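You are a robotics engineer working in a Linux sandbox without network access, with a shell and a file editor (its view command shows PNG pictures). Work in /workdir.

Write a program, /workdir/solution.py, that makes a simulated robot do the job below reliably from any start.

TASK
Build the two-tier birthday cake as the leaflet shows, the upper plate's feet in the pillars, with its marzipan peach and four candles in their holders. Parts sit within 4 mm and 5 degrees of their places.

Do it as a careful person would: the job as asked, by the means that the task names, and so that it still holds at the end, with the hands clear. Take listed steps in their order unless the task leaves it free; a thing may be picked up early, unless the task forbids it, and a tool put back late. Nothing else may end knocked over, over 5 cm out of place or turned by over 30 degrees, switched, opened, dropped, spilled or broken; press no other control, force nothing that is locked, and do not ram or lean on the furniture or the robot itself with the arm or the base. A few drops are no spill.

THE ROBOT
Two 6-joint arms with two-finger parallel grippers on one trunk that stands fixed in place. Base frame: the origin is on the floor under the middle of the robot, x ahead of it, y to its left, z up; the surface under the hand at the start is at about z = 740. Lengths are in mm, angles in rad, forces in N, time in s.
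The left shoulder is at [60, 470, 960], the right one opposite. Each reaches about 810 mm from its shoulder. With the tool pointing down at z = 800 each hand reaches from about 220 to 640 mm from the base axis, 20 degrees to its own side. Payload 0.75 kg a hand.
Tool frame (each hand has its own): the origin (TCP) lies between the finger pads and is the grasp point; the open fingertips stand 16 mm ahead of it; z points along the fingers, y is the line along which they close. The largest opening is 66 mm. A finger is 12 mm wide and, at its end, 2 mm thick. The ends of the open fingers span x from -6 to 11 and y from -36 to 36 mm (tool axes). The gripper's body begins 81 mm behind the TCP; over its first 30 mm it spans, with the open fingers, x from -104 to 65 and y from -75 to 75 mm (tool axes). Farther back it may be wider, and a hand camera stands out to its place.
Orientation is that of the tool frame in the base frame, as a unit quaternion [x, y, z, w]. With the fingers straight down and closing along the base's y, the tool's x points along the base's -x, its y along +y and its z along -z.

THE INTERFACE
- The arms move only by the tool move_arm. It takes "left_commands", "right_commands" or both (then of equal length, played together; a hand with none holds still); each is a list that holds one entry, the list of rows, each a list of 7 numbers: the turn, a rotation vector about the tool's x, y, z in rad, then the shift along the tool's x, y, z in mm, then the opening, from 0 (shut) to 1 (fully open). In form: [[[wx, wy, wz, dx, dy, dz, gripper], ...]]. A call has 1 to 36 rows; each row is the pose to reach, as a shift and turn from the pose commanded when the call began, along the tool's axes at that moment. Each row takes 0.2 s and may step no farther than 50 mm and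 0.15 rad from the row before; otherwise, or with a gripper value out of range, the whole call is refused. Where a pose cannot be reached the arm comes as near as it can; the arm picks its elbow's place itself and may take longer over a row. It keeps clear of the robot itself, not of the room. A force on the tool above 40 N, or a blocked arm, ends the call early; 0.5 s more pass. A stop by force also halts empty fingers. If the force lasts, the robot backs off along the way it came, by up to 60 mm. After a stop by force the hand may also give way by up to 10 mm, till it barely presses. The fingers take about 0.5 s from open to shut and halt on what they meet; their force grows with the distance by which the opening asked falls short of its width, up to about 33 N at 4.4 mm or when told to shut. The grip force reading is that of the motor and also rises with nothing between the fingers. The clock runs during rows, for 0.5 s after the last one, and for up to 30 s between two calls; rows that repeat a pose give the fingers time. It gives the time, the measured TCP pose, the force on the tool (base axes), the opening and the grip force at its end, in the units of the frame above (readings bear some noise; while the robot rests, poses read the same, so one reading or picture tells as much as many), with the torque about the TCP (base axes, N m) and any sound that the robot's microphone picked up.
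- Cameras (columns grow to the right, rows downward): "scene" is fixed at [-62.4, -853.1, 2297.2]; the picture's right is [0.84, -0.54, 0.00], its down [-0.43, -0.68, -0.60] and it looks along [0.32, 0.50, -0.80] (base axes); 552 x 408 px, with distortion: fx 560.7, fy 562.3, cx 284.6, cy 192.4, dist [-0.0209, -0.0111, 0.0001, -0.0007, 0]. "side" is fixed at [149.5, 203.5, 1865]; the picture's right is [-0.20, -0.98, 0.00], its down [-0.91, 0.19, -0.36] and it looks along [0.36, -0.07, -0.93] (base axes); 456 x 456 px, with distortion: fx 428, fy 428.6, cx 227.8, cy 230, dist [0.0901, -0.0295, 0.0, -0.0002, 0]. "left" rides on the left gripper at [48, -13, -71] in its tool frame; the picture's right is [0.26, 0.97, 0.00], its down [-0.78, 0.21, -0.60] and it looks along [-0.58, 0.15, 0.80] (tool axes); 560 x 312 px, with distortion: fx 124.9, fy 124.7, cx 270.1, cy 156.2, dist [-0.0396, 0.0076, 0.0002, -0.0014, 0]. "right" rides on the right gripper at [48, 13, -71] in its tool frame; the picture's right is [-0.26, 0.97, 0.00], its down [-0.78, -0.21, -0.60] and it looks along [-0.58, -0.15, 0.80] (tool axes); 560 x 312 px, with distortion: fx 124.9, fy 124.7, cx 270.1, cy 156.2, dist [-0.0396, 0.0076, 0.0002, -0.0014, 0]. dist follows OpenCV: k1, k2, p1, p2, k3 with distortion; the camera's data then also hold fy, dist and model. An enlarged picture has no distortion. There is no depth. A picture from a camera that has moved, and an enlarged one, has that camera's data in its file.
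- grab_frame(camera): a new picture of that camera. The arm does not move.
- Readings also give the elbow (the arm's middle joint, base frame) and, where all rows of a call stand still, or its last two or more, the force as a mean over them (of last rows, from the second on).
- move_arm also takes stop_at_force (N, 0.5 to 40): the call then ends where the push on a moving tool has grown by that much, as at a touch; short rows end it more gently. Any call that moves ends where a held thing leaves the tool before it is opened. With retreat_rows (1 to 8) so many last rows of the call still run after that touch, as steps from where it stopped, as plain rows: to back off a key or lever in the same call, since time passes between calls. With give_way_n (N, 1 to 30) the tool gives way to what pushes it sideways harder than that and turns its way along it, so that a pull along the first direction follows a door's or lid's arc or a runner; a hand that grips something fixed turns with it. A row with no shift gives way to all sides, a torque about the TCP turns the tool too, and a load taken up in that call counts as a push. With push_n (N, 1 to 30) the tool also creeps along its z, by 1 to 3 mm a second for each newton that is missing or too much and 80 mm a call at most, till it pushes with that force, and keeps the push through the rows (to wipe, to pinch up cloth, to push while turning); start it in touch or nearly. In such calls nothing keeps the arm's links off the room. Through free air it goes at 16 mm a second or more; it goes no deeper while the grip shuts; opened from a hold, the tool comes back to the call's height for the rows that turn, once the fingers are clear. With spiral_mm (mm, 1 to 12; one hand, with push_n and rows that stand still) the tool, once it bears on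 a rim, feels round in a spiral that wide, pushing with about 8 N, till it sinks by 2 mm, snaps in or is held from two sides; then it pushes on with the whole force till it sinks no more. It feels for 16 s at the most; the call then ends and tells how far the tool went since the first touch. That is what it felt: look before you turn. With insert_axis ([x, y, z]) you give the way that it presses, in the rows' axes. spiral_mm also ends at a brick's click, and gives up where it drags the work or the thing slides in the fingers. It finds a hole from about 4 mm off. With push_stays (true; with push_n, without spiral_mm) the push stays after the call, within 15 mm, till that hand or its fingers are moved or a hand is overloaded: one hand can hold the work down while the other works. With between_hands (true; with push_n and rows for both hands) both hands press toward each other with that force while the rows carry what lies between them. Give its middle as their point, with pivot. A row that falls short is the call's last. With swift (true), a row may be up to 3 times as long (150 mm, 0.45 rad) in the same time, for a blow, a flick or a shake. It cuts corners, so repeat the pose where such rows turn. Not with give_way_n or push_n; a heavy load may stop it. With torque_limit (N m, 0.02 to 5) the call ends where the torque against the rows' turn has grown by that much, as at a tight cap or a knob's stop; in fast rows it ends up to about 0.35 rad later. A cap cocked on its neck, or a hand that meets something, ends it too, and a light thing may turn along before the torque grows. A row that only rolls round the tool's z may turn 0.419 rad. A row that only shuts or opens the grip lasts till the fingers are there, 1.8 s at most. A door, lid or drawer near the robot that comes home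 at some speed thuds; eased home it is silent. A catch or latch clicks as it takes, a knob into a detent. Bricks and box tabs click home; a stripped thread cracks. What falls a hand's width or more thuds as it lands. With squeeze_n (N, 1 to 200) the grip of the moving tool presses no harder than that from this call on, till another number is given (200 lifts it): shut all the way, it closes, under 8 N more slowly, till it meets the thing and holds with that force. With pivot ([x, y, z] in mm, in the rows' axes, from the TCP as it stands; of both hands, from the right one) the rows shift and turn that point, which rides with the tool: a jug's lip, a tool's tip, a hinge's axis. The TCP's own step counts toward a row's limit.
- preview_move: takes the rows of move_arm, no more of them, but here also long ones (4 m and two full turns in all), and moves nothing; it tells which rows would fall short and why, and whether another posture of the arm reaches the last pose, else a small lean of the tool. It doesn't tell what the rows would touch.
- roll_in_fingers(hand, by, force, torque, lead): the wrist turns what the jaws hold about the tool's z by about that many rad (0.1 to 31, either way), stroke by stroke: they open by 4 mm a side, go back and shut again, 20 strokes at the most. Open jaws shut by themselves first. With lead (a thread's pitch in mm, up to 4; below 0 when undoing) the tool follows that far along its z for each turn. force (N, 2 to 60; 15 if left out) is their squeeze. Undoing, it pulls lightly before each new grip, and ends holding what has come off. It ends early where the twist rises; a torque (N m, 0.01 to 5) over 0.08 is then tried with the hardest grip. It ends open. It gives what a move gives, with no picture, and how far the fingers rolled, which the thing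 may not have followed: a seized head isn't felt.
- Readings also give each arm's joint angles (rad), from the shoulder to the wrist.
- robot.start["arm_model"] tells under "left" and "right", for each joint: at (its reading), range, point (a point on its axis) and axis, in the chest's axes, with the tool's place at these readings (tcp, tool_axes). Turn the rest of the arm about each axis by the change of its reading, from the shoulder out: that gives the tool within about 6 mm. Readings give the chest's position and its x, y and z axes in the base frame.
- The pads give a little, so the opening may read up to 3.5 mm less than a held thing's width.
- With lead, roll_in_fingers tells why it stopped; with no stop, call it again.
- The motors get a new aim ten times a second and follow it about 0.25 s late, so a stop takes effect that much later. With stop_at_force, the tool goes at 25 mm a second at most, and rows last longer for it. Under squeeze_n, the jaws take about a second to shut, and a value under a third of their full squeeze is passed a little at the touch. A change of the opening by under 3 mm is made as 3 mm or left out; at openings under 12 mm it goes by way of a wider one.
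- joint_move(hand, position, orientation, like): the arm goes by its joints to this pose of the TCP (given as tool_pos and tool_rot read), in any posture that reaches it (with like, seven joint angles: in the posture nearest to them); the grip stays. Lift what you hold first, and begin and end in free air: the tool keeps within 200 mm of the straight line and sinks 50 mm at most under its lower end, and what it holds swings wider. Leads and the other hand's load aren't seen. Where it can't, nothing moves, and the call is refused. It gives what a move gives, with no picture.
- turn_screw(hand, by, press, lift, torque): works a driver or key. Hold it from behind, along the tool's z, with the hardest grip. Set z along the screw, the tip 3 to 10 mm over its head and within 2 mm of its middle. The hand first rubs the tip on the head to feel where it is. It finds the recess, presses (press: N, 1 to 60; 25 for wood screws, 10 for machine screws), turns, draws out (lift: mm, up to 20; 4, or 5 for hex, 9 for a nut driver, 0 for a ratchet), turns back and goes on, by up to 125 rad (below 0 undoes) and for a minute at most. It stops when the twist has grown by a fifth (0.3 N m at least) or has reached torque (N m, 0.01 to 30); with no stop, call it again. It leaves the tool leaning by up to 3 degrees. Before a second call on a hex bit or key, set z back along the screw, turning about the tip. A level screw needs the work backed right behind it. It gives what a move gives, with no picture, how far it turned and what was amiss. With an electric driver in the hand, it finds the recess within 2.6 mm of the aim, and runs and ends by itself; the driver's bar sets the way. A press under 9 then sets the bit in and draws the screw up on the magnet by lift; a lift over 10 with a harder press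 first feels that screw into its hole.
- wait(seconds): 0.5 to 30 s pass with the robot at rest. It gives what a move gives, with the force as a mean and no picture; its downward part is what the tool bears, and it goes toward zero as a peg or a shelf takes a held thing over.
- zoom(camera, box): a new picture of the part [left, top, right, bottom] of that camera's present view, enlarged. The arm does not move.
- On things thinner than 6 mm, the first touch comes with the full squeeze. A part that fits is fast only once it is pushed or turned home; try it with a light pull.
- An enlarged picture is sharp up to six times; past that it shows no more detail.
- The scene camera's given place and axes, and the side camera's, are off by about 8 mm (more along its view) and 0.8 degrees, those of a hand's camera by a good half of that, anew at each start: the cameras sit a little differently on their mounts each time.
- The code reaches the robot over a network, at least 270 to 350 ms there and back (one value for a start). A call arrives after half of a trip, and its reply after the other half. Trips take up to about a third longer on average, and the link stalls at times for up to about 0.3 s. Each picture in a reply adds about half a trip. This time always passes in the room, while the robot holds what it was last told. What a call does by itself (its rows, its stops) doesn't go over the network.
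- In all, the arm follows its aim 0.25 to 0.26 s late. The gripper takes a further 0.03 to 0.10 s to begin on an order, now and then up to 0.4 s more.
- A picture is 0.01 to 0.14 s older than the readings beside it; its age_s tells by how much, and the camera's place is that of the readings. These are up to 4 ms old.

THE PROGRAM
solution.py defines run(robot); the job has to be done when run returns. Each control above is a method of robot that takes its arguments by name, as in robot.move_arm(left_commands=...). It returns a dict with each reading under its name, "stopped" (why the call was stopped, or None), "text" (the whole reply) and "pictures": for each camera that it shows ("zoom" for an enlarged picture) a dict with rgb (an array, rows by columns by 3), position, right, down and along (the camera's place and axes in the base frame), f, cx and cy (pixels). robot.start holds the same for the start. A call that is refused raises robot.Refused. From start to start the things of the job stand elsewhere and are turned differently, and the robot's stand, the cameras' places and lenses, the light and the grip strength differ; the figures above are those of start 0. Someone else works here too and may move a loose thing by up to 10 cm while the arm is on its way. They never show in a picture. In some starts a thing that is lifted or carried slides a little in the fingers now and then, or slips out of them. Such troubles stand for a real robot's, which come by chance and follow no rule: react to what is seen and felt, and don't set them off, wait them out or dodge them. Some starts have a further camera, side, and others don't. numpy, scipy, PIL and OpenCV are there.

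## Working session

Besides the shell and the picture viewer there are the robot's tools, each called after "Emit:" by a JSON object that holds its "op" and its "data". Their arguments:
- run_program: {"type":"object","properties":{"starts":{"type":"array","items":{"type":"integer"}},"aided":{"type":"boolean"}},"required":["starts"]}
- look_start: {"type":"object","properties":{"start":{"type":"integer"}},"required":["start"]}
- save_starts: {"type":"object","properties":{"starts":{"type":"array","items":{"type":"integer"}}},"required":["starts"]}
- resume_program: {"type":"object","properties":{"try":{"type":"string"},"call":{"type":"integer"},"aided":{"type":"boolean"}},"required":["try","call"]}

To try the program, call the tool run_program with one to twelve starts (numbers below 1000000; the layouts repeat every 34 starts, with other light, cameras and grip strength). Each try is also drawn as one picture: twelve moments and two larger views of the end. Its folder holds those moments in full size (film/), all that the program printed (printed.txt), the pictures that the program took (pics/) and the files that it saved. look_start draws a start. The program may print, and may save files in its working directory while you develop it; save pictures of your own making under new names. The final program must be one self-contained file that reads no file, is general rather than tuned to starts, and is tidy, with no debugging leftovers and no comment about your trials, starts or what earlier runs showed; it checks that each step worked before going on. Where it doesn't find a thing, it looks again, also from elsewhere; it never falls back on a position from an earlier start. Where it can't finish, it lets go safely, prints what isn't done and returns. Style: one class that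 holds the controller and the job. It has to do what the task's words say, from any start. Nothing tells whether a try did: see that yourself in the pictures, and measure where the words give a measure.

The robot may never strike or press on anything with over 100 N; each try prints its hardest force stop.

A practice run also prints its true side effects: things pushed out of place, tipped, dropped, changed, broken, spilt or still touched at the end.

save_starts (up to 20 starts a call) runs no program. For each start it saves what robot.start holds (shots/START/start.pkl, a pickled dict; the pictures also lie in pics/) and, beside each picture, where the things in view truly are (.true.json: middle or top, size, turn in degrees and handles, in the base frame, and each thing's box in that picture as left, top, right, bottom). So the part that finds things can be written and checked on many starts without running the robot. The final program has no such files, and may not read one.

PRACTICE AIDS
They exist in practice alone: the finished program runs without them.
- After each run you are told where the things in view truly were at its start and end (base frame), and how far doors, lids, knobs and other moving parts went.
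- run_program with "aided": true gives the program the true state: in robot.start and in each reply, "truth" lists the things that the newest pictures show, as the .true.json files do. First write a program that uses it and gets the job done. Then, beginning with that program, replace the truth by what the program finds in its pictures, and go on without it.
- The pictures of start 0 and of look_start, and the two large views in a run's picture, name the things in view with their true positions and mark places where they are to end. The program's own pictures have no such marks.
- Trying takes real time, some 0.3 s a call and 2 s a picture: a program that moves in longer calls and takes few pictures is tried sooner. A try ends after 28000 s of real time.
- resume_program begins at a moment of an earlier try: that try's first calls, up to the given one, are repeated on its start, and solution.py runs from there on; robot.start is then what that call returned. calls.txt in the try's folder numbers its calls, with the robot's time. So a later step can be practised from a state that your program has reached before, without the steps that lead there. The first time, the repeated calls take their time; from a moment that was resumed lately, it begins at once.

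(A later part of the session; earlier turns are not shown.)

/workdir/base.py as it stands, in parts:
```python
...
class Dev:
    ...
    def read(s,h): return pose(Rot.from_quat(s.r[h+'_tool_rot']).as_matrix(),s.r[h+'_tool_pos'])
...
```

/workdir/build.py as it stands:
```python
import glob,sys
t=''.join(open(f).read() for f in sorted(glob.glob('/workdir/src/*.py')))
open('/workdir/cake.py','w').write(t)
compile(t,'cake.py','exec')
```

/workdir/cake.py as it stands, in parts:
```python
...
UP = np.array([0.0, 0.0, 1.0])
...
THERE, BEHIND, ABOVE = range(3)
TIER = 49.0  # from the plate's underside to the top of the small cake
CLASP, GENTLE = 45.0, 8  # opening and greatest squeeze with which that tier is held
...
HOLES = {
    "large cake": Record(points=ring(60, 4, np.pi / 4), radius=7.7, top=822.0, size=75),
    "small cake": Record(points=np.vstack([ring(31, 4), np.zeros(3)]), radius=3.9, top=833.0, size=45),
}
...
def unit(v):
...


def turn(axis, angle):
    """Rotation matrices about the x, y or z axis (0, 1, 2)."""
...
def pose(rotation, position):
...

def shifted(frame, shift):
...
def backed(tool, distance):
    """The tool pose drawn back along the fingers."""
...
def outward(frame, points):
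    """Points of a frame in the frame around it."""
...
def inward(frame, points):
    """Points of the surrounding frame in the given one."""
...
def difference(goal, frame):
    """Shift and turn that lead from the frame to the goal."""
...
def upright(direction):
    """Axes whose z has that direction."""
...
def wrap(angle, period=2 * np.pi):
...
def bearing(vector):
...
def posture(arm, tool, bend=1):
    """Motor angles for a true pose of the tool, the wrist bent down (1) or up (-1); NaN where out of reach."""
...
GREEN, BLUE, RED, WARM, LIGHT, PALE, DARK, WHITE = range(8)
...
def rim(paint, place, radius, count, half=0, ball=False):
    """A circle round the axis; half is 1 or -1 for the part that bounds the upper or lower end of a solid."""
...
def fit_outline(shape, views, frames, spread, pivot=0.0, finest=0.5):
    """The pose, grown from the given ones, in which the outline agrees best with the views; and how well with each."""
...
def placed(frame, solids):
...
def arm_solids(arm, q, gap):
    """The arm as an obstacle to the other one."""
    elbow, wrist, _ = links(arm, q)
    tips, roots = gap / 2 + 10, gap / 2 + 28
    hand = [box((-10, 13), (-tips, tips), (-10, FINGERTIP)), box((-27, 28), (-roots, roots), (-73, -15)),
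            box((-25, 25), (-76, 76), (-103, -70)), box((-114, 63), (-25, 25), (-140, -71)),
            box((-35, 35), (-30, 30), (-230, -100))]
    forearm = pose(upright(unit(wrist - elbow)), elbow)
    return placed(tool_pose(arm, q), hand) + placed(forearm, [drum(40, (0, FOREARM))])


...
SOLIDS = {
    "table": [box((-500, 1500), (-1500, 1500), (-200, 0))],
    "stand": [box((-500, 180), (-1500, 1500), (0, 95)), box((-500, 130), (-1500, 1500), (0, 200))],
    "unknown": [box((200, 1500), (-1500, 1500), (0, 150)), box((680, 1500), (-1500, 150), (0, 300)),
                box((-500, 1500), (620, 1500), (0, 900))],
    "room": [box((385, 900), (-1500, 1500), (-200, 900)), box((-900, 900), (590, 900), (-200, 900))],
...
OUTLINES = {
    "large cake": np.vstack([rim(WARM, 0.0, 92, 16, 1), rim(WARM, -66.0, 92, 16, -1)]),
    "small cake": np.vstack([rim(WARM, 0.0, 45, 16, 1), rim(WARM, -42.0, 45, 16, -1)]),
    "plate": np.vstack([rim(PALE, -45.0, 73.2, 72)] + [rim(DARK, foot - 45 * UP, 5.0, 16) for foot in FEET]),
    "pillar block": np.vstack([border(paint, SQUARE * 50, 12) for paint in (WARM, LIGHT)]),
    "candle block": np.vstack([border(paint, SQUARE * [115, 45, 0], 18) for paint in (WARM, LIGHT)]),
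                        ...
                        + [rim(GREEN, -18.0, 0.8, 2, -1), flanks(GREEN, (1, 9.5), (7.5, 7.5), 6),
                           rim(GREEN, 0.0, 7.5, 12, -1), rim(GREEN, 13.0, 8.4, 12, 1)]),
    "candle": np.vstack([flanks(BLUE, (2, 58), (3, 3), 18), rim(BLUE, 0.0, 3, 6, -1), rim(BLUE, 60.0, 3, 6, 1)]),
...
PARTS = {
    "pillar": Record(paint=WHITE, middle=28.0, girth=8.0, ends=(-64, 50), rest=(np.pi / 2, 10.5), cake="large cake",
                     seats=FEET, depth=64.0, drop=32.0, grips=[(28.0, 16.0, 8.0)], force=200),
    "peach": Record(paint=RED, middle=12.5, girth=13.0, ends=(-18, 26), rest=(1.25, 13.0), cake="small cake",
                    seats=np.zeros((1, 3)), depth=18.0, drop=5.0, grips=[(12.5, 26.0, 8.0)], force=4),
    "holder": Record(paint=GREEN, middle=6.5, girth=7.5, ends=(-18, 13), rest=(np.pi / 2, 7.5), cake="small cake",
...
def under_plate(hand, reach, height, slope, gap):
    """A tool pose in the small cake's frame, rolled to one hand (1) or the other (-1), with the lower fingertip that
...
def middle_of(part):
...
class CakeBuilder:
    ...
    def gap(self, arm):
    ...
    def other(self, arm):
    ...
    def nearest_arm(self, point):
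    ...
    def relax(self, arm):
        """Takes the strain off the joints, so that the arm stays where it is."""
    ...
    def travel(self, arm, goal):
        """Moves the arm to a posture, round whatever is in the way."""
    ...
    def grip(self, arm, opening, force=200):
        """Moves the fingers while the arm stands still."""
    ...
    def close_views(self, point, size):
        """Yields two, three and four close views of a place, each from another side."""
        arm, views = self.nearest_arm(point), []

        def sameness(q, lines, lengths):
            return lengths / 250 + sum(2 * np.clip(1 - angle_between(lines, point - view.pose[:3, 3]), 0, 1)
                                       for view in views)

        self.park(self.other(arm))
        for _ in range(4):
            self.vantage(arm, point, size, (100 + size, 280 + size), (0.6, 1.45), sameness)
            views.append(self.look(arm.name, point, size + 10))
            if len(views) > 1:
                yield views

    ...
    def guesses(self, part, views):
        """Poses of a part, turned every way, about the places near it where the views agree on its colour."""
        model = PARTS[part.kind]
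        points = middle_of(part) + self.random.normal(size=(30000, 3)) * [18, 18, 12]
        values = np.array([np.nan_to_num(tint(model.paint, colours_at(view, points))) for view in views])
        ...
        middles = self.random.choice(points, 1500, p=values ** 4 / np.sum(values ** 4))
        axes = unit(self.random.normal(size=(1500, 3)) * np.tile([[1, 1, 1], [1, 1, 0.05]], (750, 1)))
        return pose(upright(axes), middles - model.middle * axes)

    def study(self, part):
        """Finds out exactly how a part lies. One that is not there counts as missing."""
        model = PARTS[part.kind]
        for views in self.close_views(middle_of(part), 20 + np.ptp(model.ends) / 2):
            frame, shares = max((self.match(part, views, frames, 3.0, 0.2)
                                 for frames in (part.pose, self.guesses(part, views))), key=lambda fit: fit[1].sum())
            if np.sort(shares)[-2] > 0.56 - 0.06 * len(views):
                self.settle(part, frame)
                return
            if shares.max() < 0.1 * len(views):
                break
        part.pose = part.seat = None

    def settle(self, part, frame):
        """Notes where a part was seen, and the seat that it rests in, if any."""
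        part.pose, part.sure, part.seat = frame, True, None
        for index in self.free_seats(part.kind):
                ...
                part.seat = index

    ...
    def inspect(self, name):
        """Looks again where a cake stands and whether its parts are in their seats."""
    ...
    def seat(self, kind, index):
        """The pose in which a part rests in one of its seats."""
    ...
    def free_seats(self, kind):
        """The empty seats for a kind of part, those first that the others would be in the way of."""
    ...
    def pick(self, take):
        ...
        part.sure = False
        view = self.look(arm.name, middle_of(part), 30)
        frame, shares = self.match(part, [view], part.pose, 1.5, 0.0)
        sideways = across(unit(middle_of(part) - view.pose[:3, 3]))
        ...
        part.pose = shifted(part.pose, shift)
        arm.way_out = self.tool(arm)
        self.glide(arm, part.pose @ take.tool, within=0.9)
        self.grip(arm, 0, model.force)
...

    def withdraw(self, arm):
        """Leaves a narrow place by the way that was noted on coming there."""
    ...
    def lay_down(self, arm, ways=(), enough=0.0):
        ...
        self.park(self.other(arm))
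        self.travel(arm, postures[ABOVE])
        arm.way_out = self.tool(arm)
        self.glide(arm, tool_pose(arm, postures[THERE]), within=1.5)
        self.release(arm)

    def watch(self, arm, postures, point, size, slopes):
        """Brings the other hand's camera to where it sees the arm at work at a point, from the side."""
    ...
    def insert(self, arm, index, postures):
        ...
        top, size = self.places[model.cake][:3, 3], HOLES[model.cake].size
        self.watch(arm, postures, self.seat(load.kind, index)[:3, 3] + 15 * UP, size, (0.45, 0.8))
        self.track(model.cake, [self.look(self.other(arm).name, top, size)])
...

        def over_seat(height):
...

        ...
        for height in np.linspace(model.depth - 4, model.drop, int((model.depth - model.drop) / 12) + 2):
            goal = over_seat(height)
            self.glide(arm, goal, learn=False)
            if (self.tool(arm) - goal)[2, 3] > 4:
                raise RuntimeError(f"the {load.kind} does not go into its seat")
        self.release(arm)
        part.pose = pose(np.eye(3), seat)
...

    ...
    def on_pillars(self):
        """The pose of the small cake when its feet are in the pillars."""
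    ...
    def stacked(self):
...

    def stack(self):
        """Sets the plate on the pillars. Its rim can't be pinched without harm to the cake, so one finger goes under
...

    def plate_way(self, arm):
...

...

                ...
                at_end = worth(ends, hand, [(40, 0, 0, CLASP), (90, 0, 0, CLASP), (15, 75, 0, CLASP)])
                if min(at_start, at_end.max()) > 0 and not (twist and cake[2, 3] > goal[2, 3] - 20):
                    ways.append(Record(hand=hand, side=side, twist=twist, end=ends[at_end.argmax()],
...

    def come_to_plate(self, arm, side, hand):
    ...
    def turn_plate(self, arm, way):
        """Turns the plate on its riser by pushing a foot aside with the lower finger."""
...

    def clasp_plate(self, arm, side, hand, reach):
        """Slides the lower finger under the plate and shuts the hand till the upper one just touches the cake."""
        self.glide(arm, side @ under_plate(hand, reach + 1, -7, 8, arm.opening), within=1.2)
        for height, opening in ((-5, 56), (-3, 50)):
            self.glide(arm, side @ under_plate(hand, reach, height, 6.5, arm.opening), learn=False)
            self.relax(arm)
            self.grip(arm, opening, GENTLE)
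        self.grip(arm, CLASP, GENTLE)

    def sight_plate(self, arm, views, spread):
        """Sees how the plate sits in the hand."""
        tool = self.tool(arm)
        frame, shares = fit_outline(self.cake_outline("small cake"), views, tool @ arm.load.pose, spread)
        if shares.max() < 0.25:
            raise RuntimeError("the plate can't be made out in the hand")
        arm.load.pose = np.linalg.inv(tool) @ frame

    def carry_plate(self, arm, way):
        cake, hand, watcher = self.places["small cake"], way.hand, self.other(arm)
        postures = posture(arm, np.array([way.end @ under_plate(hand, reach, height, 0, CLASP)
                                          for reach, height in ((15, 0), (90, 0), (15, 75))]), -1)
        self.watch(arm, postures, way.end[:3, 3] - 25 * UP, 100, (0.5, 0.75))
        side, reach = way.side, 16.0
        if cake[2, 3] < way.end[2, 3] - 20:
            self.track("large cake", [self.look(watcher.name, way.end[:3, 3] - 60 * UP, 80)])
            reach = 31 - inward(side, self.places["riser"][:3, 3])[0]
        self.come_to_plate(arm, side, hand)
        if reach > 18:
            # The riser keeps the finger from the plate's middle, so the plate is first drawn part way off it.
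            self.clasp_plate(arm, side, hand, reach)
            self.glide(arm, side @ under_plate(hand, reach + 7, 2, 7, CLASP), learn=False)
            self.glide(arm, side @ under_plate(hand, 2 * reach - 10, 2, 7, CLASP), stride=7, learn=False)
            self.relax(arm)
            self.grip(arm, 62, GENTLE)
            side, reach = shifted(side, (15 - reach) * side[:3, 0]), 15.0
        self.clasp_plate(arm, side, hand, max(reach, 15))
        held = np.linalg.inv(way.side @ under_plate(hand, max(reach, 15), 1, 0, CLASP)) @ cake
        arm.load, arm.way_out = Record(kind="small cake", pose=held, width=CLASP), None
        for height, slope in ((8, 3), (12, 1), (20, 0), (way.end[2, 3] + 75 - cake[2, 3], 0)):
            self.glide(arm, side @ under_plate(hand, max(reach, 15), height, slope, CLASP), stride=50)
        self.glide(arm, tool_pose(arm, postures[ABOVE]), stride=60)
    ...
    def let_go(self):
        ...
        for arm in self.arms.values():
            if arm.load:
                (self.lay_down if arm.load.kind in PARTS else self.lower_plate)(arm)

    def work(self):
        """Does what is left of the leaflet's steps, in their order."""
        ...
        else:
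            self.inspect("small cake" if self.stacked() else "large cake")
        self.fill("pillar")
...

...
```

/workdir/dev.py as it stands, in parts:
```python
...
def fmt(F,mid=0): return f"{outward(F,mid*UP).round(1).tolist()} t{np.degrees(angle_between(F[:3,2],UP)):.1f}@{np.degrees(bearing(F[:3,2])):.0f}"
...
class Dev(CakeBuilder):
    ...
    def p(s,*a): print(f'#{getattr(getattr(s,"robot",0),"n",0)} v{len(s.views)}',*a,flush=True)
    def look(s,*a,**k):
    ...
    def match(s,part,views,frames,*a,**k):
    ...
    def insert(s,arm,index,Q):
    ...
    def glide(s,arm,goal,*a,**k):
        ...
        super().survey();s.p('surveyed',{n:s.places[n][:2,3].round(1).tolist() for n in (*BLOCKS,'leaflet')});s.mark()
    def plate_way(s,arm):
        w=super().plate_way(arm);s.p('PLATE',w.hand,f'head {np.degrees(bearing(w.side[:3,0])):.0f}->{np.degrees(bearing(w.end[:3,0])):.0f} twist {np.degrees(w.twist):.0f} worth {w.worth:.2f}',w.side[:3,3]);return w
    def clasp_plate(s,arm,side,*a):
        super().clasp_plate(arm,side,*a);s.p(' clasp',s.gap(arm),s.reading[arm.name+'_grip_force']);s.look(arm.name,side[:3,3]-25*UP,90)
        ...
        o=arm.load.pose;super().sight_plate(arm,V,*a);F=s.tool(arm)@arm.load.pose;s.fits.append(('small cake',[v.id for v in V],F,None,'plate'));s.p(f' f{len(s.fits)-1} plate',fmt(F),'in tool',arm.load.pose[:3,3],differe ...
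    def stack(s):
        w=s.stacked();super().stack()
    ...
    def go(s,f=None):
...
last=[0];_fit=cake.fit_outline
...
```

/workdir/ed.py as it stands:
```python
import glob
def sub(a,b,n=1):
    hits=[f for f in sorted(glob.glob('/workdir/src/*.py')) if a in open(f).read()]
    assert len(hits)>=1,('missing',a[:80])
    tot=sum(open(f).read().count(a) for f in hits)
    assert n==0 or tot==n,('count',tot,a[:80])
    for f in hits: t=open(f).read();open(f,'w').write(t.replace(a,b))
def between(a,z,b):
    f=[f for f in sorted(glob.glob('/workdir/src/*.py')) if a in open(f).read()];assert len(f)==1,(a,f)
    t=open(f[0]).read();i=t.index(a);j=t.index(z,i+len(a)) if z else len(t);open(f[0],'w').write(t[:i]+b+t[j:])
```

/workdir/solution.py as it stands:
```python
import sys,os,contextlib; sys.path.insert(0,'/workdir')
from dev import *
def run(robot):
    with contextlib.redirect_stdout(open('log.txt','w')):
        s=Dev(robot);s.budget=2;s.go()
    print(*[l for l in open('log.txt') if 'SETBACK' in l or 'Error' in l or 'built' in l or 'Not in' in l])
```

```bash
cd /workdir && python3 - <<'E'
from ed import *
sub('''    forearm = pose(upright(unit(wrist - elbow)), elbow)
''','''    if arm.load:
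        hand += placed(arm.load.pose, SOLIDS[arm.load.kind])
    forearm = pose(upright(unit(wrist - elbow)), elbow)
''')
between('''    def stack(self):''','''    def plate_way(''','''    def on_riser(self):
        return self.places["small cake"][2, 3] < HOLES["small cake"].top + 20

    def stack(self):
        """Sets the plate on the pillars. Its rim can't be pinched without harm to the cake, so one finger goes under
        it, between two feet, and the other rests lightly on the cake."""
        if self.stacked():
            return
        if self.on_riser():
            self.inspect("large cake")
        for _ in range(5):
            self.inspect("small cake")
            if self.stacked() or self.free_seats("pillar"):
                break
            arm = self.nearest_arm(self.places["small cake"][:3, 3])
            way = self.plate_way(arm)
            if way.twist:
                self.turn_plate(arm, way)
            else:
                self.lift_plate(arm, way)
                self.lower_plate(arm)
        if not self.stacked():
            raise RuntimeError("the plate does not rest in the pillars")

''')
between('''    def clasp_plate(''','','''    def clasp_plate(self, arm, side, hand, reach):
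        """Slides the lower finger under the plate and shuts the hand till the upper one bears on the cake."""
        self.glide(arm, side @ under_plate(hand, reach + 1, -7, 8, arm.opening), within=1.2)
        for height, opening in ((-5, 56), (-3, 50)):
            self.glide(arm, side @ under_plate(hand, reach, height, 6.5, arm.opening), learn=False)
            self.relax(arm)
            self.grip(arm, opening, GENTLE)
        self.grip(arm, CLASP, GENTLE)

    def sight_plate(self, camera, guess, spread):
        """The pose of the small cake as its plate shows it."""
        view = self.look(camera, outward(guess, -TIER * UP), 85)
        frame, shares = fit_outline(OUTLINES["plate"], [view], guess, spread, -TIER)
        if shares[0] < 0.15:
            raise RuntimeError("the plate is not where it should be")
        return frame

    def lift_plate(self, arm, way):
        """Takes the plate and carries it over the pillars. Where the riser keeps the finger from the plate's middle,
        the plate is first drawn part way off it."""
        cake, side, hand = self.places["small cake"], way.side, way.hand
        self.come_to_plate(arm, side, hand)
        for _ in range(4):
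            reach = max(14, 31 - inward(side, self.places["riser"][:3, 3])[0] if self.on_riser() else 0)
            self.clasp_plate(arm, side, hand, reach)
            if reach < 18:
                break
            for farther in np.linspace(0, reach - 8, 4)[1:]:
                self.glide(arm, side @ under_plate(hand, reach + farther, 2, 7, CLASP), learn=False)
            self.relax(arm)
            self.grip(arm, 62, GENTLE)
            cake = self.sight_plate(arm.name, shifted(cake, (14 - reach) * side[:3, 0]), [4, 4, 0.2, 0, 0, 0.02])
            self.places["small cake"], side = cake, pose(side[:3, :3], cake[:3, 3])
        else:
            raise RuntimeError("the plate does not follow the fingers")
        held = np.linalg.inv(side @ under_plate(hand, reach + 2, 1.5, 0, CLASP)) @ cake
        arm.load, arm.way_out = Record(kind="small cake", pose=held, width=CLASP), None
        for height, slope in ((8, 3), (12, 1), (20, 0), (way.end[2, 3] + 75 - cake[2, 3], 0)):
            self.glide(arm, side @ under_plate(hand, reach, height, slope, CLASP), stride=50)
        self.glide(arm, way.end @ under_plate(hand, reach + 2, 75, 0, CLASP), stride=60)

    def lower_plate(self, arm):
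        """Brings the feet down into the pillars, guided by the other hand's camera, and takes the fingers away."""
        goal, load = self.on_pillars(), arm.load
        askew = bearing((self.tool(arm) @ load.pose)[:3, 0]) - bearing(goal[:3, 0])
        goal = goal @ pose(turn(2, askew - wrap(askew, np.pi / 2)), np.zeros(3))
        tools = shifted(goal, np.outer([0, 35], UP)) @ np.linalg.inv(load.pose)
        self.watch(arm, posture(arm, np.vstack([tools, backed(tools, 75)]), -1), goal[:3, 3] - 20 * UP, 75, (0.6, 0.9))
        self.glide(arm, tools[1], stride=25)
        for height, play in ((17, 4.0), (12, 2.0)):
            tool = self.tool(arm)
            frame = self.sight_plate(self.other(arm).name, tool @ load.pose, play * np.repeat([1, 0.02], 3))
            load.pose = np.linalg.inv(tool) @ frame
            self.glide(arm, shifted(goal, height * UP) @ np.linalg.inv(load.pose), within=0.7)
        for height in (7, 3, -1.5):
            self.glide(arm, shifted(goal, height * UP) @ np.linalg.inv(load.pose), learn=False)
        self.places["small cake"], arm.load = goal, None
        self.relax(arm)
        self.grip(arm, 62, GENTLE)
        arm.way_out = backed(self.tool(arm), 75)
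        self.withdraw(arm)
''')
sub("if min(at_start, at_end.max()) > 0 and not (twist and cake[2, 3] > goal[2, 3] - 20):","if min(at_start, at_end.max()) > 0 and (self.on_riser() or not twist):")
sub('''self.inspect("small cake" if self.stacked() else "large cake")''','''self.inspect("large cake" if self.on_riser() else "small cake")''')
sub('''        self.watch(arm, postures, self.seat(load.kind''','''        self.travel(arm, postures[ABOVE])
        self.watch(arm, postures, self.seat(load.kind''')
sub('''        self.travel(arm, postures[ABOVE])
        arm.way_out = self.tool(arm)
        for play in''','''        arm.way_out = self.tool(arm)
        for play in''')
sub('''            goal = over_seat(height)
            self.glide(arm, goal, learn=False)
            if (self.tool(arm) - goal)[2, 3] > 4:
                raise RuntimeError(f"the {load.kind} does not go into its seat")
''','''            self.glide(arm, over_seat(height), learn=False)
            reached = (self.tool(arm) @ load.pose)[2, 3] - seat[2]
            if reached > height + 3.5:
                break
        if reached > model.depth - 4:
            raise RuntimeError(f"the {load.kind} does not go into its seat")
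''')
sub("depth=64.0, drop=32.0","depth=64.0, drop=38.0")
sub('''rim(GREEN, 0.0, 7.5, 12, -1), rim(GREEN, 13.0, 8.4, 12, 1)]),''','''rim(GREEN, 0.0, 7.5, 12, -1), rim(GREEN, 13.0, 8.4, 12, 1), rim(DARK, 13.0, 4.6, 10)]),''')
sub("np.tile([[1, 1, 1], [1, 1, 0.05]], (750, 1)))","np.repeat([[1, 1, 1], [1, 1, 0.05], [1, 1, 9]], [600, 700, 200], 0))")
between('''    def study(self''','''    def settle(''','''    def study(self, part):
        """Finds out exactly how a part lies. One that is not there counts as missing."""
        model, point = PARTS[part.kind], middle_of(part)
        for views in self.close_views(point, 20 + np.ptp(model.ends) / 2):
            frame, shares = max((self.match(part, views, frames, 3.0, 0.2)
                                 for frames in (part.pose, self.guesses(part, views))), key=lambda fit: fit[1].sum())
            if np.sort(shares)[-2] > (0.5 if model.paint == WHITE else 0.6 - 0.09 * len(views)):
                self.settle(part, frame)
                return
            if shares.max() < 0.2:
                break
            point[:] = outward(frame, model.middle * UP)
        part.pose = part.seat = None

''')
sub('''"""Yields two, three and four close views of a place, each from another side."""''','''"""Yields two, three and four close views of a point, which may be moved meanwhile, each from another side."""''')
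sub("(100 + size, 280 + size), (0.6, 1.45), sameness)","(100 + size, 280 + size), (0.5, 1.45 if len(views) < 2 else 1.0), sameness)")
sub('''        view = self.look(arm.name, middle_of(part), 30)
''','''        view = self.look(arm.name, middle_of(part), 20 + np.ptp(model.ends) / 5)
''')
E
python3 build.py; python3 - <<'E'
t=open('/workdir/dev.py').read()
i=t.index('    def clasp_plate');j=t.index('    def stack(')
t=t[:i]+'''    def clasp_plate(s,arm,side,h,r):
        super().clasp_plate(arm,side,h,r);s.p(' clasp reach',round(r,1),s.gap(arm),s.reading[arm.name+'_grip_force'])
    def sight_plate(s,cam,g,sp):
        F=super().sight_plate(cam,g,sp);s.fits.append(('small cake',[len(s.views)-1],F,None,'plate'));s.p(f' f{len(s.fits)-1} plate',fmt(F,-49),'in tool',inward(s.tool(s.L),outward(F,-49*UP)),difference(F,g)*[1,1,1,57,57,57],last[0]);return F
'''+t[j:]
open('/workdir/dev.py','w').write(t)
E
cat > mk.py <<'E'
import sys
st=repr(sys.argv[1]+'.pkl') if sys.argv[1]!='-' else 'None';extra=sys.argv[3] if len(sys.argv)>3 else 's.go()'
open('/workdir/solution.py','w').write(f'''import sys,os,contextlib; sys.path.insert(0,'/workdir')
from dev import *
def run(robot):
    with contextlib.redirect_stdout(open('log.txt','w')):
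        s=Dev(robot,{st});s.budget={sys.argv[2]};{extra}
    print(*[l for l in open('log.txt') if 'SETBACK' in l or 'Error' in l or 'built' in l or 'Not in' in l])
''')
E
python3 mk.py 031_start7/m472 3; sed -n 470,473p runs/031_start7/calls.txt
```

```text
470 569.3 s joint_move
471 569.7 s zoom
472 570.2 s zoom
473 572.1 s joint_move
```

Emit:
{"op": "resume_program", "data": {"try": "031_start7", "call": 472}}

```text
start 7: the program ran to its end; ended at 1335 s after 582 calls; force stops 0; side effects: pc holder is still touched; picture: runs/032_start7/film.png
truly, at the start (base frame, mm): cake pillar middle [520.0, 250.0, 803.0], turned -88.0 degrees; cake pillar middle [521.0, 200.0, 803.0], turned -88.0 degrees; cake pillar middle [570.0, 252.0, 803.0], turned -88.0 degrees; cake pillar middle [571.0, 202.0, 803.0], turned -88.0 degrees; small cake middle [629.0, 400.0, 804.0], turned -128.0 degrees; candle holder middle [434.0, -16.0, 748.0], turned 12.0 degrees; birthday candle middle [625.0, -156.0, 776.0], turned -106.0 degrees; candle holder middle [404.0, -103.0, 748.0], turned -66.0 degrees; birthday candle middle [612.0, -199.0, 776.0], turned -106.0 degrees; candle holder middle [559.0, -119.0, 763.0], turned -50.0 degrees; birthday candle middle [599.0, -242.0, 776.0], turned -106.0 degrees; candle holder middle [575.0, -428.0, 748.0], turned 132.0 degrees; birthday candle middle [587.0, -286.0, 776.0], turned -106.0 degrees; marzipan peach middle [468.0, -389.0, 749.0], turned 12.0 degrees; pillar block middle [546.0, 226.0, 760.0], turned -88.0 degrees; large cake middle [579.0, 30.0, 781.0], turned -90.0 degrees
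truly, at the end (base frame, mm): cake pillar middle [537.0, 73.0, 815.0], turned -91.0 degrees; cake pillar middle [622.0, -13.0, 815.0], turned -154.0 degrees; cake pillar middle [536.0, -13.0, 815.0], turned -81.0 degrees; cake pillar middle [621.0, 73.0, 815.0], turned -120.0 degrees; small cake middle [579.0, 29.0, 891.0], turned -180.0 degrees; candle holder middle [434.0, -16.0, 748.0], turned 12.0 degrees; birthday candle middle [625.0, -156.0, 776.0], turned -106.0 degrees; candle holder middle [417.0, -119.0, 896.0], turned -24.0 degrees; birthday candle middle [612.0, -199.0, 776.0], turned -106.0 degrees; candle holder middle [559.0, -119.0, 763.0], turned -50.0 degrees; birthday candle middle [599.0, -242.0, 776.0], turned -106.0 degrees; candle holder middle [575.0, -428.0, 748.0], turned 132.0 degrees; birthday candle middle [587.0, -286.0, 776.0], turned -106.0 degrees; marzipan peach middle [579.0, 30.0, 923.0], turned -133.0 degrees; large cake middle [579.0, 30.0, 781.0], turned -90.0 degrees; candle block middle [576.0, -233.0, 753.0], turned -106.0 degrees
#622 v12 SETBACK the right arm would not move: it found no way there; nothing moved ['fill', 'insert', 'travel', 'send']
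 #964 v48 SETBACK no hand can bring a holder to its seat ['fill']
 #1054 v56 SETBACK the left arm would not move: it found no way there; nothing moved ['fill', 'insert', 'travel', 'send']
```

```bash
cd /workdir; ls; wc -l src/*.py; ls runs/032_start7 | head -40
```

```text
__pycache__
base.py
build.py
cake.py
cal1.py
cal2.pkl
cal2.py
cal3.py
cal4.py
dev.py
ed.py
fits.py
kin.py
mk.py
mont.py
off.py
pics
runs
shots
show.py
sim.py
solution.py
src
start0
summ.py
summ.txt
t1.py
t2.py
truth.py
v.png
v1.png
  220 src/10_geometry.py
  122 src/20_vision.py
  108 src/25_outline.py
  107 src/30_solids.py
  121 src/35_things.py
  200 src/40_motion.py
  260 src/50_survey.py
  191 src/60_parts.py
  142 src/70_plate.py
   54 src/80_job.py
 1525 total
calls.txt
film
film.png
log.txt
m1054.pkl
m602.pkl
m718.pkl
pics
printed.txt
solution.py
state.pkl
```

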